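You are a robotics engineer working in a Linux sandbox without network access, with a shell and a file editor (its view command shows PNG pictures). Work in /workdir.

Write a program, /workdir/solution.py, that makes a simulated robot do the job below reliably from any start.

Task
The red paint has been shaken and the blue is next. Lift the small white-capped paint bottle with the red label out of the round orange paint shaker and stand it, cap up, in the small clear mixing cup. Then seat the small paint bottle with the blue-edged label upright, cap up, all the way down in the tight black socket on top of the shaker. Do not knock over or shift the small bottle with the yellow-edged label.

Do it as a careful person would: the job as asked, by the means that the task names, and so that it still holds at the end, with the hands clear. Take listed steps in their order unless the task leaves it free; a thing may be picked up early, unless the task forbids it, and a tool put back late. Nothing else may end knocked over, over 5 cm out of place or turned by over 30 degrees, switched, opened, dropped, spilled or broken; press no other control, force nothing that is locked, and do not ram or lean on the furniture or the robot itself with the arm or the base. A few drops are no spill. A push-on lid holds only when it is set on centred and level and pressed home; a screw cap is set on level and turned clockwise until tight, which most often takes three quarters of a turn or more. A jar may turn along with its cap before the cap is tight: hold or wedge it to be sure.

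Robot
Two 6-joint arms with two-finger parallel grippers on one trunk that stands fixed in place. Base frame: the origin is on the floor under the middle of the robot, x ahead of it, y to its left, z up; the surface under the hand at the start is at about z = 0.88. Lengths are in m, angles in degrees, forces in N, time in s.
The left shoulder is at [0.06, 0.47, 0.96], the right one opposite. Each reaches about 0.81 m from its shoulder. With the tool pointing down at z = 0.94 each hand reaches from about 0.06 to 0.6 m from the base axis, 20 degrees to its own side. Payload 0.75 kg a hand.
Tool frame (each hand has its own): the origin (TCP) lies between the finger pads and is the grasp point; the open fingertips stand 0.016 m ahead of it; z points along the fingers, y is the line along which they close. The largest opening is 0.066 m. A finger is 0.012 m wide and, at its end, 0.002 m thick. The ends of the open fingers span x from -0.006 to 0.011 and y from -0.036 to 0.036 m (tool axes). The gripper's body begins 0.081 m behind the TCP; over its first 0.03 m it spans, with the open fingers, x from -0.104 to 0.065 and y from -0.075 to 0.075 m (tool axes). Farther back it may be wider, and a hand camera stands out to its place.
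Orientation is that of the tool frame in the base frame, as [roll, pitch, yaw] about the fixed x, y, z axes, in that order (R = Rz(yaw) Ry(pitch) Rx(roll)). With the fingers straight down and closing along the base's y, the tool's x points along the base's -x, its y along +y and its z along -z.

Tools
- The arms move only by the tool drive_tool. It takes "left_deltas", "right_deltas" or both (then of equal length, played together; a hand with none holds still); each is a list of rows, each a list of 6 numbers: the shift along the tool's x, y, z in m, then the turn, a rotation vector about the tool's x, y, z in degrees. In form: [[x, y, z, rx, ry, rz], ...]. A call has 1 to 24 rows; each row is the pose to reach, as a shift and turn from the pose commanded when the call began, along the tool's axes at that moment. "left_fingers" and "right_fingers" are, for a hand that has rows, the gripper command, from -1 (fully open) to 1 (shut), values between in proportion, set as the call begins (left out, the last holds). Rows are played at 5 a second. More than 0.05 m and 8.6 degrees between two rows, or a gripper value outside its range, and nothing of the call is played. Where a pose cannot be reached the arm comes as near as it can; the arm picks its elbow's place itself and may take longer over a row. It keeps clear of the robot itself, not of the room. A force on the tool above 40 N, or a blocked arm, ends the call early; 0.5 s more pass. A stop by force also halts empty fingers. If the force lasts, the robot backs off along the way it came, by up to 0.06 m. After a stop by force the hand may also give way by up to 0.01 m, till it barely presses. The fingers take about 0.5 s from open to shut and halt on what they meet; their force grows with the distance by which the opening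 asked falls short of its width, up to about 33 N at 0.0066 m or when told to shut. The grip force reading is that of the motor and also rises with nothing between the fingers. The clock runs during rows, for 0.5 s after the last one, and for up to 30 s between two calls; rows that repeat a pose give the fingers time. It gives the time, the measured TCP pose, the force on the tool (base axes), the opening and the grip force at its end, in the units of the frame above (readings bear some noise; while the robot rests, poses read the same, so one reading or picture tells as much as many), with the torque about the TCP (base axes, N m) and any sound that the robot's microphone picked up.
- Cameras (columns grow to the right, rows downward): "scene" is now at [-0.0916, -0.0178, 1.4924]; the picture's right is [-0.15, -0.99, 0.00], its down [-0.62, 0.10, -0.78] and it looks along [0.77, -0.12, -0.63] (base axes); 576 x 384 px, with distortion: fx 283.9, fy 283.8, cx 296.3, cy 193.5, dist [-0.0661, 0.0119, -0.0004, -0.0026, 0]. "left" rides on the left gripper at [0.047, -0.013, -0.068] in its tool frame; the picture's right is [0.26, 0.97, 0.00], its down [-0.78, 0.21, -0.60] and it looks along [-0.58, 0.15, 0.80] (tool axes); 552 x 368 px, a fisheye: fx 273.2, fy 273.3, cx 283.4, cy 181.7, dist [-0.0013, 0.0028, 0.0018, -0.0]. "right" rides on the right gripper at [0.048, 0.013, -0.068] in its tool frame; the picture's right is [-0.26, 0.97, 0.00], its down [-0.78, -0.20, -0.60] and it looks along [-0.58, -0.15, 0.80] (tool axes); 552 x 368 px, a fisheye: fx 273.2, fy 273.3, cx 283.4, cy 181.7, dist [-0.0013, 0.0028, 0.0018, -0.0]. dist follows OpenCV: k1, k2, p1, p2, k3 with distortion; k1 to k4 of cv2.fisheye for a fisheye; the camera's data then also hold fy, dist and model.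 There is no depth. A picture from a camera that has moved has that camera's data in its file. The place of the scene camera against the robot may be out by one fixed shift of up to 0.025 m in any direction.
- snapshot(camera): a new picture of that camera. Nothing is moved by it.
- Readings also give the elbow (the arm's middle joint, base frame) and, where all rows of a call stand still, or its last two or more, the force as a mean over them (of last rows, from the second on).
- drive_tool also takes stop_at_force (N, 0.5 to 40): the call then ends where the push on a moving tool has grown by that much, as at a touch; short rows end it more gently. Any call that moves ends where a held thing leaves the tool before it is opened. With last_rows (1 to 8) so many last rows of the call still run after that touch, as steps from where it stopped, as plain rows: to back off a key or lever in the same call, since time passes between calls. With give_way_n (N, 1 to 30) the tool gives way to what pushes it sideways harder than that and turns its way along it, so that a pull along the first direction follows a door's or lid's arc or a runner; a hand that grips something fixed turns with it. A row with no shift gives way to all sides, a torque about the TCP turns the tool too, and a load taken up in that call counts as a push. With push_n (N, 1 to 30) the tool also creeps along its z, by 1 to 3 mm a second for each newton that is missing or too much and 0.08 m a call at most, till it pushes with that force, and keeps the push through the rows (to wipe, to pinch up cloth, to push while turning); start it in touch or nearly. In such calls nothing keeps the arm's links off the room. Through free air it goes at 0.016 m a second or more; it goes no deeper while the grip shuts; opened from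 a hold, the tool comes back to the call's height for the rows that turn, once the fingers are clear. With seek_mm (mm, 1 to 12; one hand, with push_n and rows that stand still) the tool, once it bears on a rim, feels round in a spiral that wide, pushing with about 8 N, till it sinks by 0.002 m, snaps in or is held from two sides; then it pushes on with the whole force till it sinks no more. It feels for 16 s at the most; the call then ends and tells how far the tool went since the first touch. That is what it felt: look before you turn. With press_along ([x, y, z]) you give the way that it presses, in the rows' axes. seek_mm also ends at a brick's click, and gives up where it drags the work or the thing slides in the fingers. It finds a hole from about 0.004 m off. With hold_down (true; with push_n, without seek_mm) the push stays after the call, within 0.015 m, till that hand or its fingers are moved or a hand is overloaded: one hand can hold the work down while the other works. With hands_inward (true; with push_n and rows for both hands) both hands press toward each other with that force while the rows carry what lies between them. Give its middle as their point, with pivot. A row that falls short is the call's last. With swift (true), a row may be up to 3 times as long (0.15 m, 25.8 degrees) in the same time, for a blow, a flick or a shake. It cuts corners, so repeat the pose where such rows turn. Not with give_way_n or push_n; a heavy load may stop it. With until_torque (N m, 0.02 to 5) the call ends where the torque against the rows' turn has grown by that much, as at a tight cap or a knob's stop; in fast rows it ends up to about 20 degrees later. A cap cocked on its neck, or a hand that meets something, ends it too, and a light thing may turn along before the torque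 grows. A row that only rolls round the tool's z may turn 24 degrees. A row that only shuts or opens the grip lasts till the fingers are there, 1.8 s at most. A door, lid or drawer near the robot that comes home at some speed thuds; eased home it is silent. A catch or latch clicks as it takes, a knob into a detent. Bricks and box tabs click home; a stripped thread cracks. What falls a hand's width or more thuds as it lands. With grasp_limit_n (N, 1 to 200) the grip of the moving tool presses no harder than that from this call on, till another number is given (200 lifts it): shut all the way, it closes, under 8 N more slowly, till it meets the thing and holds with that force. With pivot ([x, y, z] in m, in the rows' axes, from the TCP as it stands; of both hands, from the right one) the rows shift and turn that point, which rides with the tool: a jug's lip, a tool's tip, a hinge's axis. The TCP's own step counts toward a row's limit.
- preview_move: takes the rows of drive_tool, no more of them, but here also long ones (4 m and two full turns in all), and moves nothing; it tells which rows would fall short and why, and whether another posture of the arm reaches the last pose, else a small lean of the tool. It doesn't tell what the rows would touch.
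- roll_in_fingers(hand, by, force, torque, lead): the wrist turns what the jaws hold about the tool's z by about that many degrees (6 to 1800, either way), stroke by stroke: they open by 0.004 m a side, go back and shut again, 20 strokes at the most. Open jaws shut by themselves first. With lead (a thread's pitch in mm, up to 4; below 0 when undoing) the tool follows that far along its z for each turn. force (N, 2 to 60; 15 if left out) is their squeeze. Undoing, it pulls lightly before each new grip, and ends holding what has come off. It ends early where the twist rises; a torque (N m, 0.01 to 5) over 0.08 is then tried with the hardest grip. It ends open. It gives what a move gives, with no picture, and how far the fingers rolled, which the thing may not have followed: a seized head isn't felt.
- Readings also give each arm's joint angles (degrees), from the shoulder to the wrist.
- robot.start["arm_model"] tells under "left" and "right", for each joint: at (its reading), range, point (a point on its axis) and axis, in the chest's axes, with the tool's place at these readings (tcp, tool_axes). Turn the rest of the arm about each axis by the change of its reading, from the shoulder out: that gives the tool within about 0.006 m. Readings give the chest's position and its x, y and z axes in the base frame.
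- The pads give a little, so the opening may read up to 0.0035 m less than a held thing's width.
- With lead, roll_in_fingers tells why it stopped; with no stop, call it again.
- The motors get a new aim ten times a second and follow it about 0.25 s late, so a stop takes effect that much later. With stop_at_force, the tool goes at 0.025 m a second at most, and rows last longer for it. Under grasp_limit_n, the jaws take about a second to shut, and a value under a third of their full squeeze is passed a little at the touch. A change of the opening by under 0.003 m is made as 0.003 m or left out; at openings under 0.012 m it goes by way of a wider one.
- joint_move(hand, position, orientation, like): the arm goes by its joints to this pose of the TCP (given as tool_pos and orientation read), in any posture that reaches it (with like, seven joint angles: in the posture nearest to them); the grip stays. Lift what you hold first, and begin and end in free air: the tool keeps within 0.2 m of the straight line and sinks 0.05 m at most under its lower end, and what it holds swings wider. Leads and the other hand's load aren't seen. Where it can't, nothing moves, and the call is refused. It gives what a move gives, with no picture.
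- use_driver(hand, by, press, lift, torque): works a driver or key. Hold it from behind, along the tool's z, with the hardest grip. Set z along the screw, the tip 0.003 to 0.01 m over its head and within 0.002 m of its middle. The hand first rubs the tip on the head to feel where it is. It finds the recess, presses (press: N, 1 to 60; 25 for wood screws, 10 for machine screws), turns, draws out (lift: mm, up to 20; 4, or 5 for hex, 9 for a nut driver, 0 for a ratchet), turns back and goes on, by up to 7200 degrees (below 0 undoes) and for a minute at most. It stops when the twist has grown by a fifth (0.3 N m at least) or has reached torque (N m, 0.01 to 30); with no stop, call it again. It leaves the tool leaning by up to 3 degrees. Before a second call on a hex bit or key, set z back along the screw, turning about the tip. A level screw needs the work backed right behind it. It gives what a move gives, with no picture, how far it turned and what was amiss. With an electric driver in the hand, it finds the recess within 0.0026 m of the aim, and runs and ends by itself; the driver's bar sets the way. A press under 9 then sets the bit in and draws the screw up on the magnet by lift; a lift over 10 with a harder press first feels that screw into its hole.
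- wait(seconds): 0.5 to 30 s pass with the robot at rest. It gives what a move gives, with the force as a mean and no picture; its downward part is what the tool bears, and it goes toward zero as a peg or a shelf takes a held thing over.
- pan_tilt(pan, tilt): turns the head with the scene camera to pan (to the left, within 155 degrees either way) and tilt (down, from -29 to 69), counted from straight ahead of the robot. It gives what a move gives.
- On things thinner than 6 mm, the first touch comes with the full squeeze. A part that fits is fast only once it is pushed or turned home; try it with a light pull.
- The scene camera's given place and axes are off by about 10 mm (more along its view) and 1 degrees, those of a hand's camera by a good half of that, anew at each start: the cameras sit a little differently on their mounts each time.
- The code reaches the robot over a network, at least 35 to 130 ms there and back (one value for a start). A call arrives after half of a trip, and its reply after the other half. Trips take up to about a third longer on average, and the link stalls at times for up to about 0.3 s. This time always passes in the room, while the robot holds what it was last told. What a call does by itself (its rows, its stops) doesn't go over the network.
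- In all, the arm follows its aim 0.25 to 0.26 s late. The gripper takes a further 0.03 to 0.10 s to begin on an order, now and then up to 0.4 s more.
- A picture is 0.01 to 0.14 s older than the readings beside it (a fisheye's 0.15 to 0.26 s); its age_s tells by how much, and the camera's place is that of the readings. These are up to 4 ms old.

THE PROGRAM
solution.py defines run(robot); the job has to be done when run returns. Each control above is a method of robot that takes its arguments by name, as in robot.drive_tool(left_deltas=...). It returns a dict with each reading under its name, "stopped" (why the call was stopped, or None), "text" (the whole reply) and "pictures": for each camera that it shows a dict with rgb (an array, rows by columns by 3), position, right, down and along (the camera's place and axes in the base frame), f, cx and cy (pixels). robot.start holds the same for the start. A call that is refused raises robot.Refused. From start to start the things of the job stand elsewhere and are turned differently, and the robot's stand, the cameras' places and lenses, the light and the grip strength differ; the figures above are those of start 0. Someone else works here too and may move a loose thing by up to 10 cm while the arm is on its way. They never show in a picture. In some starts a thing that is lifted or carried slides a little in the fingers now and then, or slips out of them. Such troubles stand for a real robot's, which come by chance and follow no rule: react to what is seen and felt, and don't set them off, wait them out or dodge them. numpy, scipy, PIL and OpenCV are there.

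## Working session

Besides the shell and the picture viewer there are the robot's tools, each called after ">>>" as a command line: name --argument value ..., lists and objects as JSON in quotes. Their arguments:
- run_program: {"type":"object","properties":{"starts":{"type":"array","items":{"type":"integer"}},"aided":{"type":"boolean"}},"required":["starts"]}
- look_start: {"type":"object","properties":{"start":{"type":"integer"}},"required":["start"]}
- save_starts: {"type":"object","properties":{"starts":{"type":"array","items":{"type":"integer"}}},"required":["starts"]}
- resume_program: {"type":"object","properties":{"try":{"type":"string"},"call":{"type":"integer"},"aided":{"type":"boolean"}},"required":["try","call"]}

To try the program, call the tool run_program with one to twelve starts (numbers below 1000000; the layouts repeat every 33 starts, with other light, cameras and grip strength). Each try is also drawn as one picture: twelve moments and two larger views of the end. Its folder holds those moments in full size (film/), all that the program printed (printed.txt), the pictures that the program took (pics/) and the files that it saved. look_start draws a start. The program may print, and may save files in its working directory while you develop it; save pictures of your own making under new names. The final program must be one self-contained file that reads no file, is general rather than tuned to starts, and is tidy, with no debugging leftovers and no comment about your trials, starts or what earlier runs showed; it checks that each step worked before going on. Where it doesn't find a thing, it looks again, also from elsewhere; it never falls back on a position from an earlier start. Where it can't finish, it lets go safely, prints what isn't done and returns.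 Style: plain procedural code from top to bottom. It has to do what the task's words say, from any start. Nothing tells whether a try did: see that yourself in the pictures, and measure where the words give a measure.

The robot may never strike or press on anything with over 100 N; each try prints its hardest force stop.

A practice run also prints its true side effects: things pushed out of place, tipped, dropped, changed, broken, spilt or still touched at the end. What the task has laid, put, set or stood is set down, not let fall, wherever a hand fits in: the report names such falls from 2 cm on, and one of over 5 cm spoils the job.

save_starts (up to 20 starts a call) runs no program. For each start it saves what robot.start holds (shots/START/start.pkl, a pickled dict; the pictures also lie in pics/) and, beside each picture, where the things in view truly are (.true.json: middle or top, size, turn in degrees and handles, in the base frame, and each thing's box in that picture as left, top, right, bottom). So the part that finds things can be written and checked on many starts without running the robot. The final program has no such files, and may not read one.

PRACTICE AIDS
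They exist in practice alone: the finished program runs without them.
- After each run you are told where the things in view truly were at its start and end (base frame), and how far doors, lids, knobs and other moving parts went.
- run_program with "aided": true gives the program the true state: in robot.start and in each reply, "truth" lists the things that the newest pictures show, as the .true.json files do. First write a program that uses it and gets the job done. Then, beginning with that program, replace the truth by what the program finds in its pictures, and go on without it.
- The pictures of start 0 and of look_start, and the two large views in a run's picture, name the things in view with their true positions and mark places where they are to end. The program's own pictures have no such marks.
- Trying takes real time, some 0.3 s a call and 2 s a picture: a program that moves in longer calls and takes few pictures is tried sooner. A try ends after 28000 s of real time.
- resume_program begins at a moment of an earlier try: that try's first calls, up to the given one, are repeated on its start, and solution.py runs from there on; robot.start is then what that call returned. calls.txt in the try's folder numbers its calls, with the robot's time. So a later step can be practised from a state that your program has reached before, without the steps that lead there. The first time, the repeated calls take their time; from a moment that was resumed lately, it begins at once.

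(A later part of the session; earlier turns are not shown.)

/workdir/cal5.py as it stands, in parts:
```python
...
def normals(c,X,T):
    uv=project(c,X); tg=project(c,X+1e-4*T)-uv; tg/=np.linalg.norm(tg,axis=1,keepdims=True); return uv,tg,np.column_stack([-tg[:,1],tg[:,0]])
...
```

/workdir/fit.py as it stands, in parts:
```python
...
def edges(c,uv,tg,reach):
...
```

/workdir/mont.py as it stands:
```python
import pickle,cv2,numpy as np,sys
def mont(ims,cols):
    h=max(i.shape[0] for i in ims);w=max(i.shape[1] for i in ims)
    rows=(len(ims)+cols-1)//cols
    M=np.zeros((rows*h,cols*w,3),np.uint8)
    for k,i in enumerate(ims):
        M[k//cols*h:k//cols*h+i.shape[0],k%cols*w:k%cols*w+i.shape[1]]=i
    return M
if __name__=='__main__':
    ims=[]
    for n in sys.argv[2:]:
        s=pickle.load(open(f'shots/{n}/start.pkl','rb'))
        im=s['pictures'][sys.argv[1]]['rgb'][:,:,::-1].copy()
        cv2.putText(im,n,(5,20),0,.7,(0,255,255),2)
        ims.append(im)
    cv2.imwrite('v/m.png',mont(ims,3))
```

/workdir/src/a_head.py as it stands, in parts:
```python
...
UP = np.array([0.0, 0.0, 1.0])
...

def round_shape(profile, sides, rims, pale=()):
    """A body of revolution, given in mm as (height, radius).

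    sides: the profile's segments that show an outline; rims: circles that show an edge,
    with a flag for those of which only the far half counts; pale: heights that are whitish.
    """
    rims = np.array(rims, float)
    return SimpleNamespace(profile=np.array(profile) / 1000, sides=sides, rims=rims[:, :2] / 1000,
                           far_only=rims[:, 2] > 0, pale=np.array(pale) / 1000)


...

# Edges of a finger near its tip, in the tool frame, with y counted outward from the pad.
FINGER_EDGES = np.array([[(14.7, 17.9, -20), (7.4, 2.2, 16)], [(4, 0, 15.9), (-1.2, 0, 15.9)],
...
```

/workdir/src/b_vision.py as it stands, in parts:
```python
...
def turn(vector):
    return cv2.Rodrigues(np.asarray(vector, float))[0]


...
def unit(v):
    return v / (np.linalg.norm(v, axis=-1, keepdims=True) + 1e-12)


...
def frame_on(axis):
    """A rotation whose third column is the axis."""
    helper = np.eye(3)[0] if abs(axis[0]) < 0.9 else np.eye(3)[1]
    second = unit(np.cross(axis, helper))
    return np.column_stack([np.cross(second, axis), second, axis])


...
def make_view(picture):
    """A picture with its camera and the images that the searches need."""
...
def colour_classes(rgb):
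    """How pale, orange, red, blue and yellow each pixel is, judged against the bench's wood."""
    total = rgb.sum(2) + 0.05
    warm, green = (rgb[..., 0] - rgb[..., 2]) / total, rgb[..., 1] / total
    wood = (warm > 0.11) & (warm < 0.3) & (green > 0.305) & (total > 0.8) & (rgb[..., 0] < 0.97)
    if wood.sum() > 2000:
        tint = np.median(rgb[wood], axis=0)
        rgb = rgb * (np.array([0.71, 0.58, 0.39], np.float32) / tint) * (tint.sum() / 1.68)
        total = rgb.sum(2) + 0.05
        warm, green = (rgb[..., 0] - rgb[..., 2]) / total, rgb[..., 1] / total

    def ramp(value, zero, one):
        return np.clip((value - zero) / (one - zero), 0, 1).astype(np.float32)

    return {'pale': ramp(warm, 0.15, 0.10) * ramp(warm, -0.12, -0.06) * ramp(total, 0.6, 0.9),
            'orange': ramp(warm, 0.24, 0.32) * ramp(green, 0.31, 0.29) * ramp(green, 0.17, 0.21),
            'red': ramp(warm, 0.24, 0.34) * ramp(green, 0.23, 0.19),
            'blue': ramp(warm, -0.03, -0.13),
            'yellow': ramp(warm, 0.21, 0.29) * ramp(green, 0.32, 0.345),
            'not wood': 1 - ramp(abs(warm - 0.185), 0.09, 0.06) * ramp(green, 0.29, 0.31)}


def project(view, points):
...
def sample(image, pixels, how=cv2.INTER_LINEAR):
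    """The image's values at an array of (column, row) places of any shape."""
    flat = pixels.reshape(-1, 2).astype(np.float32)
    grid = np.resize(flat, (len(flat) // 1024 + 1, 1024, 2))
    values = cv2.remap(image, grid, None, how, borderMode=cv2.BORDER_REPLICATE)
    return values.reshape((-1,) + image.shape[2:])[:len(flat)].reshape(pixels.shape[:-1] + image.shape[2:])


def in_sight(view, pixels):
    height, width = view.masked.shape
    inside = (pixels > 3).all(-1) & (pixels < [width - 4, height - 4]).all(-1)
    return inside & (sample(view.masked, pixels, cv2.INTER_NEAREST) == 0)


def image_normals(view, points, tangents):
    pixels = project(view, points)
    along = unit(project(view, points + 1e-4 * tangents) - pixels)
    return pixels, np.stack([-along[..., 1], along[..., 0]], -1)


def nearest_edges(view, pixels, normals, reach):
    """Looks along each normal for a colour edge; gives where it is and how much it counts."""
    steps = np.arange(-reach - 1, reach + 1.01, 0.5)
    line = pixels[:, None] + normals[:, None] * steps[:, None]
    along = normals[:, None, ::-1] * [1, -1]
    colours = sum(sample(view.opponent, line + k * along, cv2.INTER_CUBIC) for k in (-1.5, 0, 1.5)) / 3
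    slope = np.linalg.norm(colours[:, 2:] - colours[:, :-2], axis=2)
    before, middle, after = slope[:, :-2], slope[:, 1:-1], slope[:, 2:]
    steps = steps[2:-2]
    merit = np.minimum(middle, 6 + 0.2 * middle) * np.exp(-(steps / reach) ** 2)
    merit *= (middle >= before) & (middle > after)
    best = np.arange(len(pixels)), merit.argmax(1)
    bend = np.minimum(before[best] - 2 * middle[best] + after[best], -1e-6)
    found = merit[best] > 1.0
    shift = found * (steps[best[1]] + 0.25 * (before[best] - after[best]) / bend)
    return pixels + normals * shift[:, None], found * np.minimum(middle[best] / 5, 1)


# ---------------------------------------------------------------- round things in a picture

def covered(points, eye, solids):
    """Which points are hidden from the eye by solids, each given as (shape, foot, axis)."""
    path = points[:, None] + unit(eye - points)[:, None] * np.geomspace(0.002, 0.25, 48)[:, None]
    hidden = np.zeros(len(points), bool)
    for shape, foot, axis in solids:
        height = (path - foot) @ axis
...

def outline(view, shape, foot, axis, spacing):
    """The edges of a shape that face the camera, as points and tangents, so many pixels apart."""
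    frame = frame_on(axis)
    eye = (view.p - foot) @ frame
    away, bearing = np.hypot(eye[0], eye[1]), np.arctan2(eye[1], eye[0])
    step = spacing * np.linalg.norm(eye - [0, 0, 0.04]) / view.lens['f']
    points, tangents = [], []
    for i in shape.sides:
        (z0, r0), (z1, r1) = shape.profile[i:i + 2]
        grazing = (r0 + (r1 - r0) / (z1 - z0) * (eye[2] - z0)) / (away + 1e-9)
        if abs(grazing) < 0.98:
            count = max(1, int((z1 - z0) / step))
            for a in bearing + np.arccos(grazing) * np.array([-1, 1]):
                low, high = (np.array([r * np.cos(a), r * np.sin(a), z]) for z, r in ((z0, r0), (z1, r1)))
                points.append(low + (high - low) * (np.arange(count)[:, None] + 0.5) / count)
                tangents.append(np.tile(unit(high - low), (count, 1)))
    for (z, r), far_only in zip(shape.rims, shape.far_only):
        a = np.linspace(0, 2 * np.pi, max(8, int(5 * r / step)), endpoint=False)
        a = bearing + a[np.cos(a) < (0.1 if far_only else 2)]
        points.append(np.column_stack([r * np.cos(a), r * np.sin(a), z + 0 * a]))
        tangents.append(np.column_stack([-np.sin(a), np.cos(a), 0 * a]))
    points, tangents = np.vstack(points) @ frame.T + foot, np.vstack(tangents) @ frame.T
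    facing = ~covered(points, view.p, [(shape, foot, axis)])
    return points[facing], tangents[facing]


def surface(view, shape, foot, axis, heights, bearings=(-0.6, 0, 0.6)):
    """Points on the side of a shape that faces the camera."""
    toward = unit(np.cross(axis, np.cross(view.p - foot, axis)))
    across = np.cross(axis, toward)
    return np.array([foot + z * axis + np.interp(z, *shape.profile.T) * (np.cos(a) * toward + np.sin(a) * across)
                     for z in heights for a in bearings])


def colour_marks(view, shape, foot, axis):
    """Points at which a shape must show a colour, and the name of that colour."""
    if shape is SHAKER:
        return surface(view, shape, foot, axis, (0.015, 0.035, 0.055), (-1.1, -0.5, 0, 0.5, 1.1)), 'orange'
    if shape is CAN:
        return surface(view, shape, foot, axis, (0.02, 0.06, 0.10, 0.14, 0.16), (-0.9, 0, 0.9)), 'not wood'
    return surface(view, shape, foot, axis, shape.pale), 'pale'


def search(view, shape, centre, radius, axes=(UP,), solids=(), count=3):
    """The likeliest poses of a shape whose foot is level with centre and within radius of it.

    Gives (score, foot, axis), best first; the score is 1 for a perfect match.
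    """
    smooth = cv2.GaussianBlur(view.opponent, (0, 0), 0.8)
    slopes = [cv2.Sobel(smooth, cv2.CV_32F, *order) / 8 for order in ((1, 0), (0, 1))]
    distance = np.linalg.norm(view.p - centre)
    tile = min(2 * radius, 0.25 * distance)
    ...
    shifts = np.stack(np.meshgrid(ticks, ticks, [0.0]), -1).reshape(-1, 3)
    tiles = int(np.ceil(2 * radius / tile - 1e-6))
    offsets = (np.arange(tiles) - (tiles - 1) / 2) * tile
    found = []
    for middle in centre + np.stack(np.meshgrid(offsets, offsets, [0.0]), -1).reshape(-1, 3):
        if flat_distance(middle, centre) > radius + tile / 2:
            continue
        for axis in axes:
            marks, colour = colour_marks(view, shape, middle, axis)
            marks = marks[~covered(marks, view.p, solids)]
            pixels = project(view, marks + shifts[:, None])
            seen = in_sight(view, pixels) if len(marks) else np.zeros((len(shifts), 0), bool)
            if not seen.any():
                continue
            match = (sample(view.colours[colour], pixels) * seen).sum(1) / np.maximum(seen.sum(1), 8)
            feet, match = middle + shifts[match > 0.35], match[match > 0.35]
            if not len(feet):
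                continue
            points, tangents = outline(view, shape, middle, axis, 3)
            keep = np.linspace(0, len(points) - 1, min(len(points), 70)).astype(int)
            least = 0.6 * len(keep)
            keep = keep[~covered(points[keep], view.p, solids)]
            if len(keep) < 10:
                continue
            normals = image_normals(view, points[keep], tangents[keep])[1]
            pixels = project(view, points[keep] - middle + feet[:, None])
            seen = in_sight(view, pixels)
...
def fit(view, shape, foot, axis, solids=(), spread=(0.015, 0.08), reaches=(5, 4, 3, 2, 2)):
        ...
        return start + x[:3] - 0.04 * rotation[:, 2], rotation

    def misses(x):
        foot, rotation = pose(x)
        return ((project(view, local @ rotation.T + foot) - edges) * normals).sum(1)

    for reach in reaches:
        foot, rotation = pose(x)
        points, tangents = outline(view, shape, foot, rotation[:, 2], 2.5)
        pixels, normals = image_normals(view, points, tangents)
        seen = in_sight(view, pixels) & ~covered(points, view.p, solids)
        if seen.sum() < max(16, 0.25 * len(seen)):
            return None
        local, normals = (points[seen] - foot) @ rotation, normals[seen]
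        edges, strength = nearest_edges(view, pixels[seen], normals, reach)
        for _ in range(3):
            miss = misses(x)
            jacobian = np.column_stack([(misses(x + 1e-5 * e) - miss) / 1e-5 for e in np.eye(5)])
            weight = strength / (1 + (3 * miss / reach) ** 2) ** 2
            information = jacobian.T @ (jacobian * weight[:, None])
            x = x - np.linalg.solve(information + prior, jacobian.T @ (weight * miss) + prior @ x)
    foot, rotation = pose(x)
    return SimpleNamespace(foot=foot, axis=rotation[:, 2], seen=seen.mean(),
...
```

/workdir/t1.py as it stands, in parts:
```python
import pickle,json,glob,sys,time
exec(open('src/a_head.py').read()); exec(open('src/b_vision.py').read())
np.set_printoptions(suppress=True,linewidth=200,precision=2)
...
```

View /workdir/v/m.png

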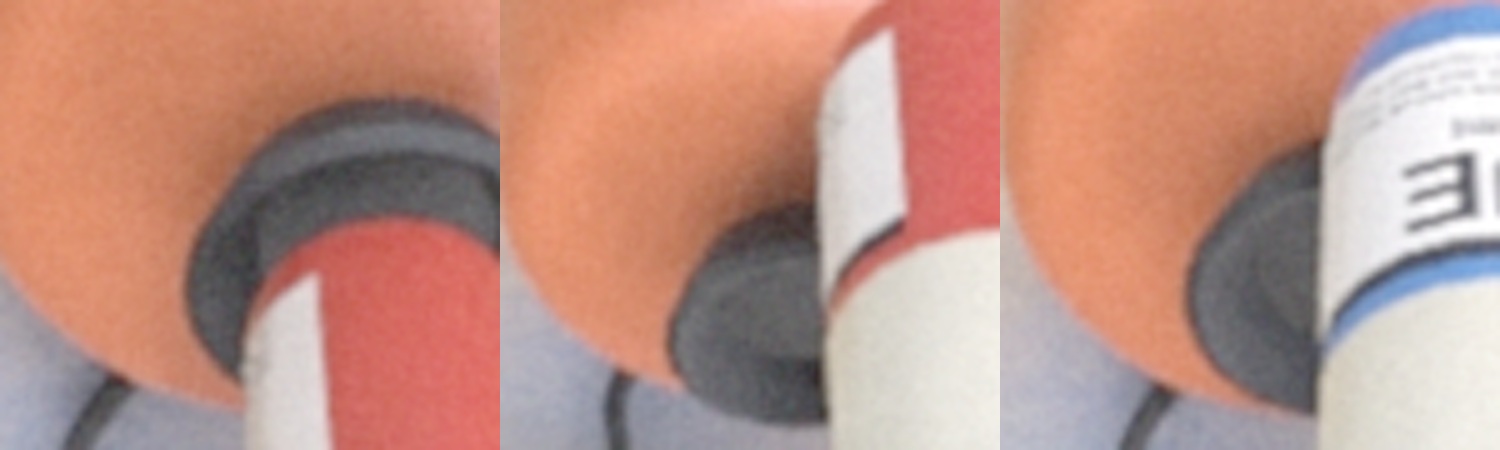

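```bash
cd /workdir/src; python3 - <<'E'
s=open('a_head.py').read()
a=s.index("def round_shape"); b=s.index("# Edges of a finger")
s=s[:a]+'''def round_shape(profile, rings, body):
    """A body of revolution, given in mm from the foot up.

    profile: (height, radius, colour within the outline at this corner, and on the side above it);
    None leaves that piece of the outline out.  rings: (height, radius, colour above the ring) of
    circles that show as edges.  body: a colour, and heights at which the side has it.
    """
    return SimpleNamespace(profile=np.array([row[:2] for row in profile]) / 1000,
                           corners=[row[2] for row in profile], sides=[row[3] for row in profile],
                           rings=[(z / 1000, r / 1000, colour) for z, r, colour in rings],
                           colour=body[0], heights=np.array(body[1]) / 1000)


BOTTLE = round_shape([(0, 13, 'not pale', 'any'), (46, 13, 'any', 'any'), (52.3, 8.8, None, 'any'),
                      (78, 8.4, None, None)],
                     [(31.8, 13, 'pale'), (78, 8.4, 'any')], ('pale', (36, 42, 48, 58, 66, 74)))
SHAKER = round_shape([(0, 57, 'dark', None), (4, 57, None, 'orange'), (46, 47, 'orange', 'orange'),
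                      (53, 44.5, 'orange', 'orange'), (58, 40, 'orange', 'orange'), (61, 32, 'orange', None),
                      (62, 8, None, None), (66.4, 8, None, None), (66.5, 16.2, 'dark', 'dark'),
                      (77.5, 20, 'dark', 'dark'), (79.5, 18, 'dark', None)], [], ('orange', (15, 30, 45, 55)))
CUP = round_shape([(0, 20, 'any', 'any'), (50, 26, None, None)], [(50, 26, 'any')],
                  ('pale', (8, 18, 28, 38, 46)))
CAN = round_shape([(0, 33, 'any', 'any'), (148, 33, None, None), (178, 14, None, None), (197, 6, None, None)],
                  [], ('not wood', (20, 60, 100, 140, 160)))

'''+s[b:]
open('a_head.py','w').write(s)
s=open('b_vision.py').read()
s=s.replace("""    return {'pale': ramp(warm, 0.15, 0.10) * ramp(warm, -0.12, -0.06) * ramp(total, 0.6, 0.9),
""","""    pale = ramp(warm, 0.15, 0.10) * ramp(warm, -0.12, -0.06) * ramp(total, 0.6, 0.9)
    return {'pale': pale, 'not pale': 1 - pale, 'dark': ramp(total / np.median(total), 0.62, 0.42),
""")
a=s.index("def image_normals"); b=s.index("# ---------------------------------------------------------------- round things")
s=s[:a]+'''def image_normals(view, points, tangents):
    pixels = project(view, points)
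    along = unit(project(view, points + 1e-4 * tangents) - pixels)
    return pixels, np.stack([-along[..., 1], along[..., 0]], -1)


def nearest_edges(view, pixels, normals, reach, inner=()):
    """Looks along each normal for an edge, best one with the named colour behind it.

    Gives where the edges are and how much each counts.
    """
    steps = np.arange(-reach - 1, reach + 1.01, 0.5)
    line = pixels[:, None] + normals[:, None] * steps[:, None]
    along = normals[:, None, ::-1] * [1, -1]
    colours = sum(sample(view.opponent, line + k * along, cv2.INTER_CUBIC) for k in (-1.5, 0, 1.5)) / 3
    slope = np.linalg.norm(colours[:, 2:] - colours[:, :-2], axis=2)
    before, middle, after = slope[:, :-2], slope[:, 1:-1], slope[:, 2:]
    steps, fitting = steps[2:-2], np.ones(middle.shape)
    for name in set(inner) - {'any'}:
        rows = inner == name
        fitting[rows] = 0.15 + 0.85 * sample(view.colours[name], line[rows, 2:-2] - 2 * normals[rows, None])
    merit = np.minimum(middle, 6 + 0.1 * middle) * np.exp(-(steps / reach) ** 2) * fitting
    merit *= (middle >= before) & (middle > after)
    best = np.arange(len(pixels)), merit.argmax(1)
    bend = np.minimum(before[best] - 2 * middle[best] + after[best], -1e-6)
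    found = merit[best] > 0.7
    shift = found * (steps[best[1]] + 0.25 * (before[best] - after[best]) / bend)
    return pixels + normals * shift[:, None], found * np.minimum(middle[best] / 5, 1) * np.minimum(2 * fitting[best], 1)


'''+s[b:]
a=s.index("def outline"); b=s.index("def surface")
s=s[:a]+'''def outline(view, shape, foot, axis, spacing):
    """The edges of a shape that the camera sees, so many pixels apart.

    Gives their points, tangents (whose image normals point outward) and inner colours.
    """
    frame = frame_on(axis)
    eye = (view.p - foot) @ frame
    away, bearing = np.hypot(eye[0], eye[1]), np.arctan2(eye[1], eye[0])
    step = spacing * np.linalg.norm(eye - [0, 0, 0.04]) / view.lens['f']
    rise = np.diff(shape.profile, axis=0)
    faces = np.vstack([(-1, 0), unit(rise[:, ::-1] * [-1, 1]), (1, 0)])      # normals as (up, out)
    pieces = []

    def spatial(up, out, a):
        return np.column_stack([out * np.cos(a), out * np.sin(a), up + 0 * a])

    def add_circle(z, r, colour, outward, faces=None):
        a = np.linspace(0, 2 * np.pi, max(8, int(5 * r / step)), endpoint=False)
        if faces is not None:
            facing = faces[:, :1] * (eye[2] - z) + faces[:, 1:] * (away * np.cos(a) - r)
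            a = a[facing[0] * facing[1] < 0]
        a = a + bearing
        pieces.append((spatial(z, r, a), spatial(0, 1, a + np.pi / 2), spatial(*outward, a), [colour] * len(a)))

    for i, (z, r) in enumerate(shape.profile):
        if shape.corners[i]:
            add_circle(z, r, shape.corners[i], faces[i] + faces[i + 1], faces[i:i + 2])
        if shape.sides[i]:
            grazing = (r + rise[i, 1] / rise[i, 0] * (eye[2] - z)) / (away + 1e-9)
            for a in bearing + np.array([-1, 1]) * np.arccos(grazing) if abs(grazing) < 1 else ():
                line = spatial(*rise[i], a)[0]
                count = int(np.linalg.norm(np.cross(line, unit(eye - spatial(z, r, a)[0]))) / step + 0.5)
                t, a = (np.arange(count) + 0.5) / max(count, 1), np.full(count, a)
                pieces.append((spatial(z, r, a) + t[:, None] * line, unit(spatial(*rise[i], a)),
                               spatial(*faces[i + 1], a), [shape.sides[i]] * count))
    for z, r, colour in shape.rings:
        add_circle(z, r, colour, (-1, 0))
    points, tangents, outward, colours = (np.concatenate(part) for part in zip(*pieces))
    tangents *= np.where((np.cross(points - eye, tangents) * outward).sum(1) < 0, -1, 1)[:, None]
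    points, tangents = points @ frame.T + foot, tangents @ frame.T
    facing = ~covered(points, view.p, [(shape, foot, axis)])
    return points[facing], tangents[facing], colours[facing]


'''+s[b:]
a=s.index("def colour_marks"); b=s.index("def search")
s=s[:a]+s[b:]
s=s.replace("bearings=(-0.6, 0, 0.6)","bearings=(-0.8, -0.3, 0.3, 0.8)")
s=s.replace("marks, colour = colour_marks(view, shape, middle, axis)","marks = surface(view, shape, middle, axis, shape.heights)").replace("sample(view.colours[colour], pixels) * seen).sum(1) / np.maximum(seen.sum(1), 8)","sample(view.colours[shape.colour], pixels) * seen).sum(1) / np.maximum(seen.sum(1), 8)")
s=s.replace("points, tangents = outline(view, shape, middle, axis, 3)","points, tangents, _ = outline(view, shape, middle, axis, 3)")
s=s.replace("points, tangents = outline(view, shape, foot, rotation[:, 2], 2.5)","points, tangents, colours = outline(view, shape, foot, rotation[:, 2], 2.5)").replace("nearest_edges(view, pixels[seen], normals, reach)","nearest_edges(view, pixels[seen], normals, reach, colours[seen])")
open('b_vision.py','w').write(s)
E
cd ..; cat > ba.py <<'E'
# shape calibration against the true places
import pickle,sys
for f in('a_head','b_vision','c_arm','d_estimate'): exec(open(f'src/{f}.py').read())
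from mont import mont
np.set_printoptions(suppress=True,linewidth=200,precision=1)
SH=dict(bottle=BOTTLE,shaker=SHAKER,cup=CUP,can=CAN)
V=[]
for v in pickle.load(open('V2.pkl','rb')):
    if v['r'].get('right_finger_gap',1)<.06 or v is None: continue
    c=v['c']; view=make_view(c); view.p=c['p']+v['x'][3:]; view.R=turn(v['x'][:3])@c['R']; view.masked=v['mask'].astype(np.uint8)
    V.append((view,[(SH[n],o,UP) for n,o in v['objs']]))
V=[x for i,x in enumerate(V) if i not in(0,8)]
s,C=pickle.load(open('runs/005_start0/calls.pkl','rb'))
P=[r['pictures']['right'] for n,k,r in C if n=='snapshot' and 'right' in r['pictures']]
ref=pickle.load(open('V2.pkl','rb'))[2]
for i in(2,3,4):
    view=make_view(P[i]); view.p=view.p+ref['x'][3:]; view.R=turn(ref['x'][:3])@view.R
    m=((view.rgb.sum(2)<.6)).astype(np.uint8); m[:130]=0; view.masked=cv2.dilate(m,np.ones((7,7))); V.append((view,V[0][1]))
free=[(BOTTLE,0,1),(BOTTLE,1,0),(BOTTLE,1,1),(BOTTLE,2,0),(BOTTLE,2,1),(BOTTLE,3,1),(SHAKER,0,1),(SHAKER,1,1),(SHAKER,2,1),(SHAKER,3,1),(SHAKER,4,0),(SHAKER,5,0),(SHAKER,8,0),(SHAKER,8,1),(SHAKER,9,0),(SHAKER,9,1),(SHAKER,10,0),(SHAKER,10,1),(CUP,0,1),(CUP,1,1),(CAN,0,0),(CAN,0,1),(CAN,1,1)]
x0=np.array([s.profile[i,j] for s,i,j in free]); nk=len(free)+1
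for reach in(7,5,4,3,3,2.5,2,2,2,2):
    N=nk+6*len(V); H=np.zeros((N,N)); g=np.zeros(N); rr={}
    for k,(view,objs) in enumerate(V):
        for o in objs:
            shape,foot,_=o; pts,tg,col=outline(view,shape,foot,UP,2.5); px,n=image_normals(view,pts,tg)
            ok=in_sight(view,px)&~covered(pts,view.p,[b for b in objs if b is not o])
            if ok.sum()<5: continue
            pts,px,n,col=pts[ok],px[ok],n[ok],col[ok]; e,st=nearest_edges(view,px,n,reach,col); r=((px-e)*n).sum(1)
            G=np.stack([((project(view,pts+1e-6*d)-px)*n).sum(1)/1e-6 for d in np.eye(3)],1)
            L=pts-foot; zr=np.column_stack([L[:,2],np.hypot(L[:,0],L[:,1])]); rad=unit(L*[1,1,0]); Gzr=np.column_stack([G[:,2],(G*rad).sum(1)])
            pr=shape.profile; d=np.diff(pr,axis=0); t=np.clip(((zr[:,None]-pr[:-1])*d).sum(2)/(d*d).sum(1),0,1); seg=np.linalg.norm(pr[:-1]+t[...,None]*d-zr[:,None],axis=2).argmin(1); t=t[np.arange(len(seg)),seg]
            J=np.zeros((len(r),nk+6)); ring=(col=='pale')&(shape is BOTTLE)
            for a,(s_,i,j) in enumerate(free):
                if s_ is shape: J[:,a]=Gzr[:,j]*((seg==i)*(1-t)+(seg==i-1)*t)*~(ring&(j==0))
            J[:,nk-1]=Gzr[:,0]*ring
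            J[:,nk:nk+3]=-G; J[:,nk+3:]=-np.cross(pts-view.p,G)
            w=st/(1+(3*r/reach)**2)**2; I=np.r_[:nk,nk+6*k:nk+6*k+6]; H[np.ix_(I,I)]+=J.T@(J*w[:,None]); g[I]+=J.T@(w*r)
            rr.setdefault([k for k in SH if SH[k] is shape][0],[]).append(np.mean((abs(r)<.8)&(st>.3)))
    cur=np.array([s.profile[i,j] for s,i,j in free]); H+=np.eye(N)*1e2; H[:nk,:nk]+=np.eye(nk)*1e6; g[:nk-1]+=1e6*(cur-x0); d=-np.linalg.solve(H,g)
    if reach<6:
        for a,(s_,i,j) in enumerate(free): s_.profile[i,j]+=d[a]
    SHAKER.profile[7,0]=SHAKER.profile[8,0]-1e-4
    BOTTLE.rings=[(BOTTLE.rings[0][0]+d[nk-1],BOTTLE.profile[1,1]*.7+.3*BOTTLE.profile[0,1],'pale'),(.078,BOTTLE.profile[3,1],'any')]; CUP.rings=[(.05,CUP.profile[1,1],'any')]
    for k,(view,_) in enumerate(V): view.p=view.p+d[nk+6*k:nk+6*k+3]; view.R=turn(d[nk+6*k+3:nk+6*k+6])@view.R
for k,s in SH.items(): print(k,(s.profile*1e3).round(1).tolist(),[round(r[0]*1e3,1) for r in s.rings],np.percentile(rr[k],[10,50,90]).round(2).tolist())
ims=[]
for view,objs in V[-3:]:
    im=cv2.resize(view.lens['rgb'][:,:,::-1],None,fx=3,fy=3,interpolation=cv2.INTER_CUBIC)
    for o in objs:
        p=outline(view,*o,3)[0]
        for u in project(view,p[~covered(p,view.p,[b for b in objs if b is not o])]): cv2.circle(im,tuple((((u+.5)*3-.5)*16).astype(int).tolist()),12,(0,255,0),-1,cv2.LINE_AA,4)
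    ims.append(im[:500,580:1160])
cv2.imwrite('v/m.png',mont(ims,3))
E
export OMP_NUM_THREADS=1 OPENBLAS_NUM_THREADS=1; time python3 ba.py
```

```text
bottle [[0.0, 13.0], [45.6, 13.3], [52.4, 8.9], [78.0, 8.5]] [np.float64(31.5), 78.0] [0.75, 0.87, 0.94]
shaker [[0.0, 56.6], [4.0, 56.6], [46.0, 46.6], [53.0, 44.8], [58.2, 40.0], [60.9, 32.0], [62.0, 8.0], [66.5, 8.0], [66.6, 15.8], [77.3, 19.7], [78.9, 17.6]] [] [0.95, 0.97, 0.99]
cup [[0.0, 20.2], [50.0, 26.2]] [50.0] [0.77, 0.98, 1.0]
can [[0.2, 33.0], [148.0, 33.3], [178.0, 14.0], [197.0, 6.0]] [] [0.51, 0.88, 0.93]
real	0m34.070s
user	0m29.402s
sys	0m4.389s
```

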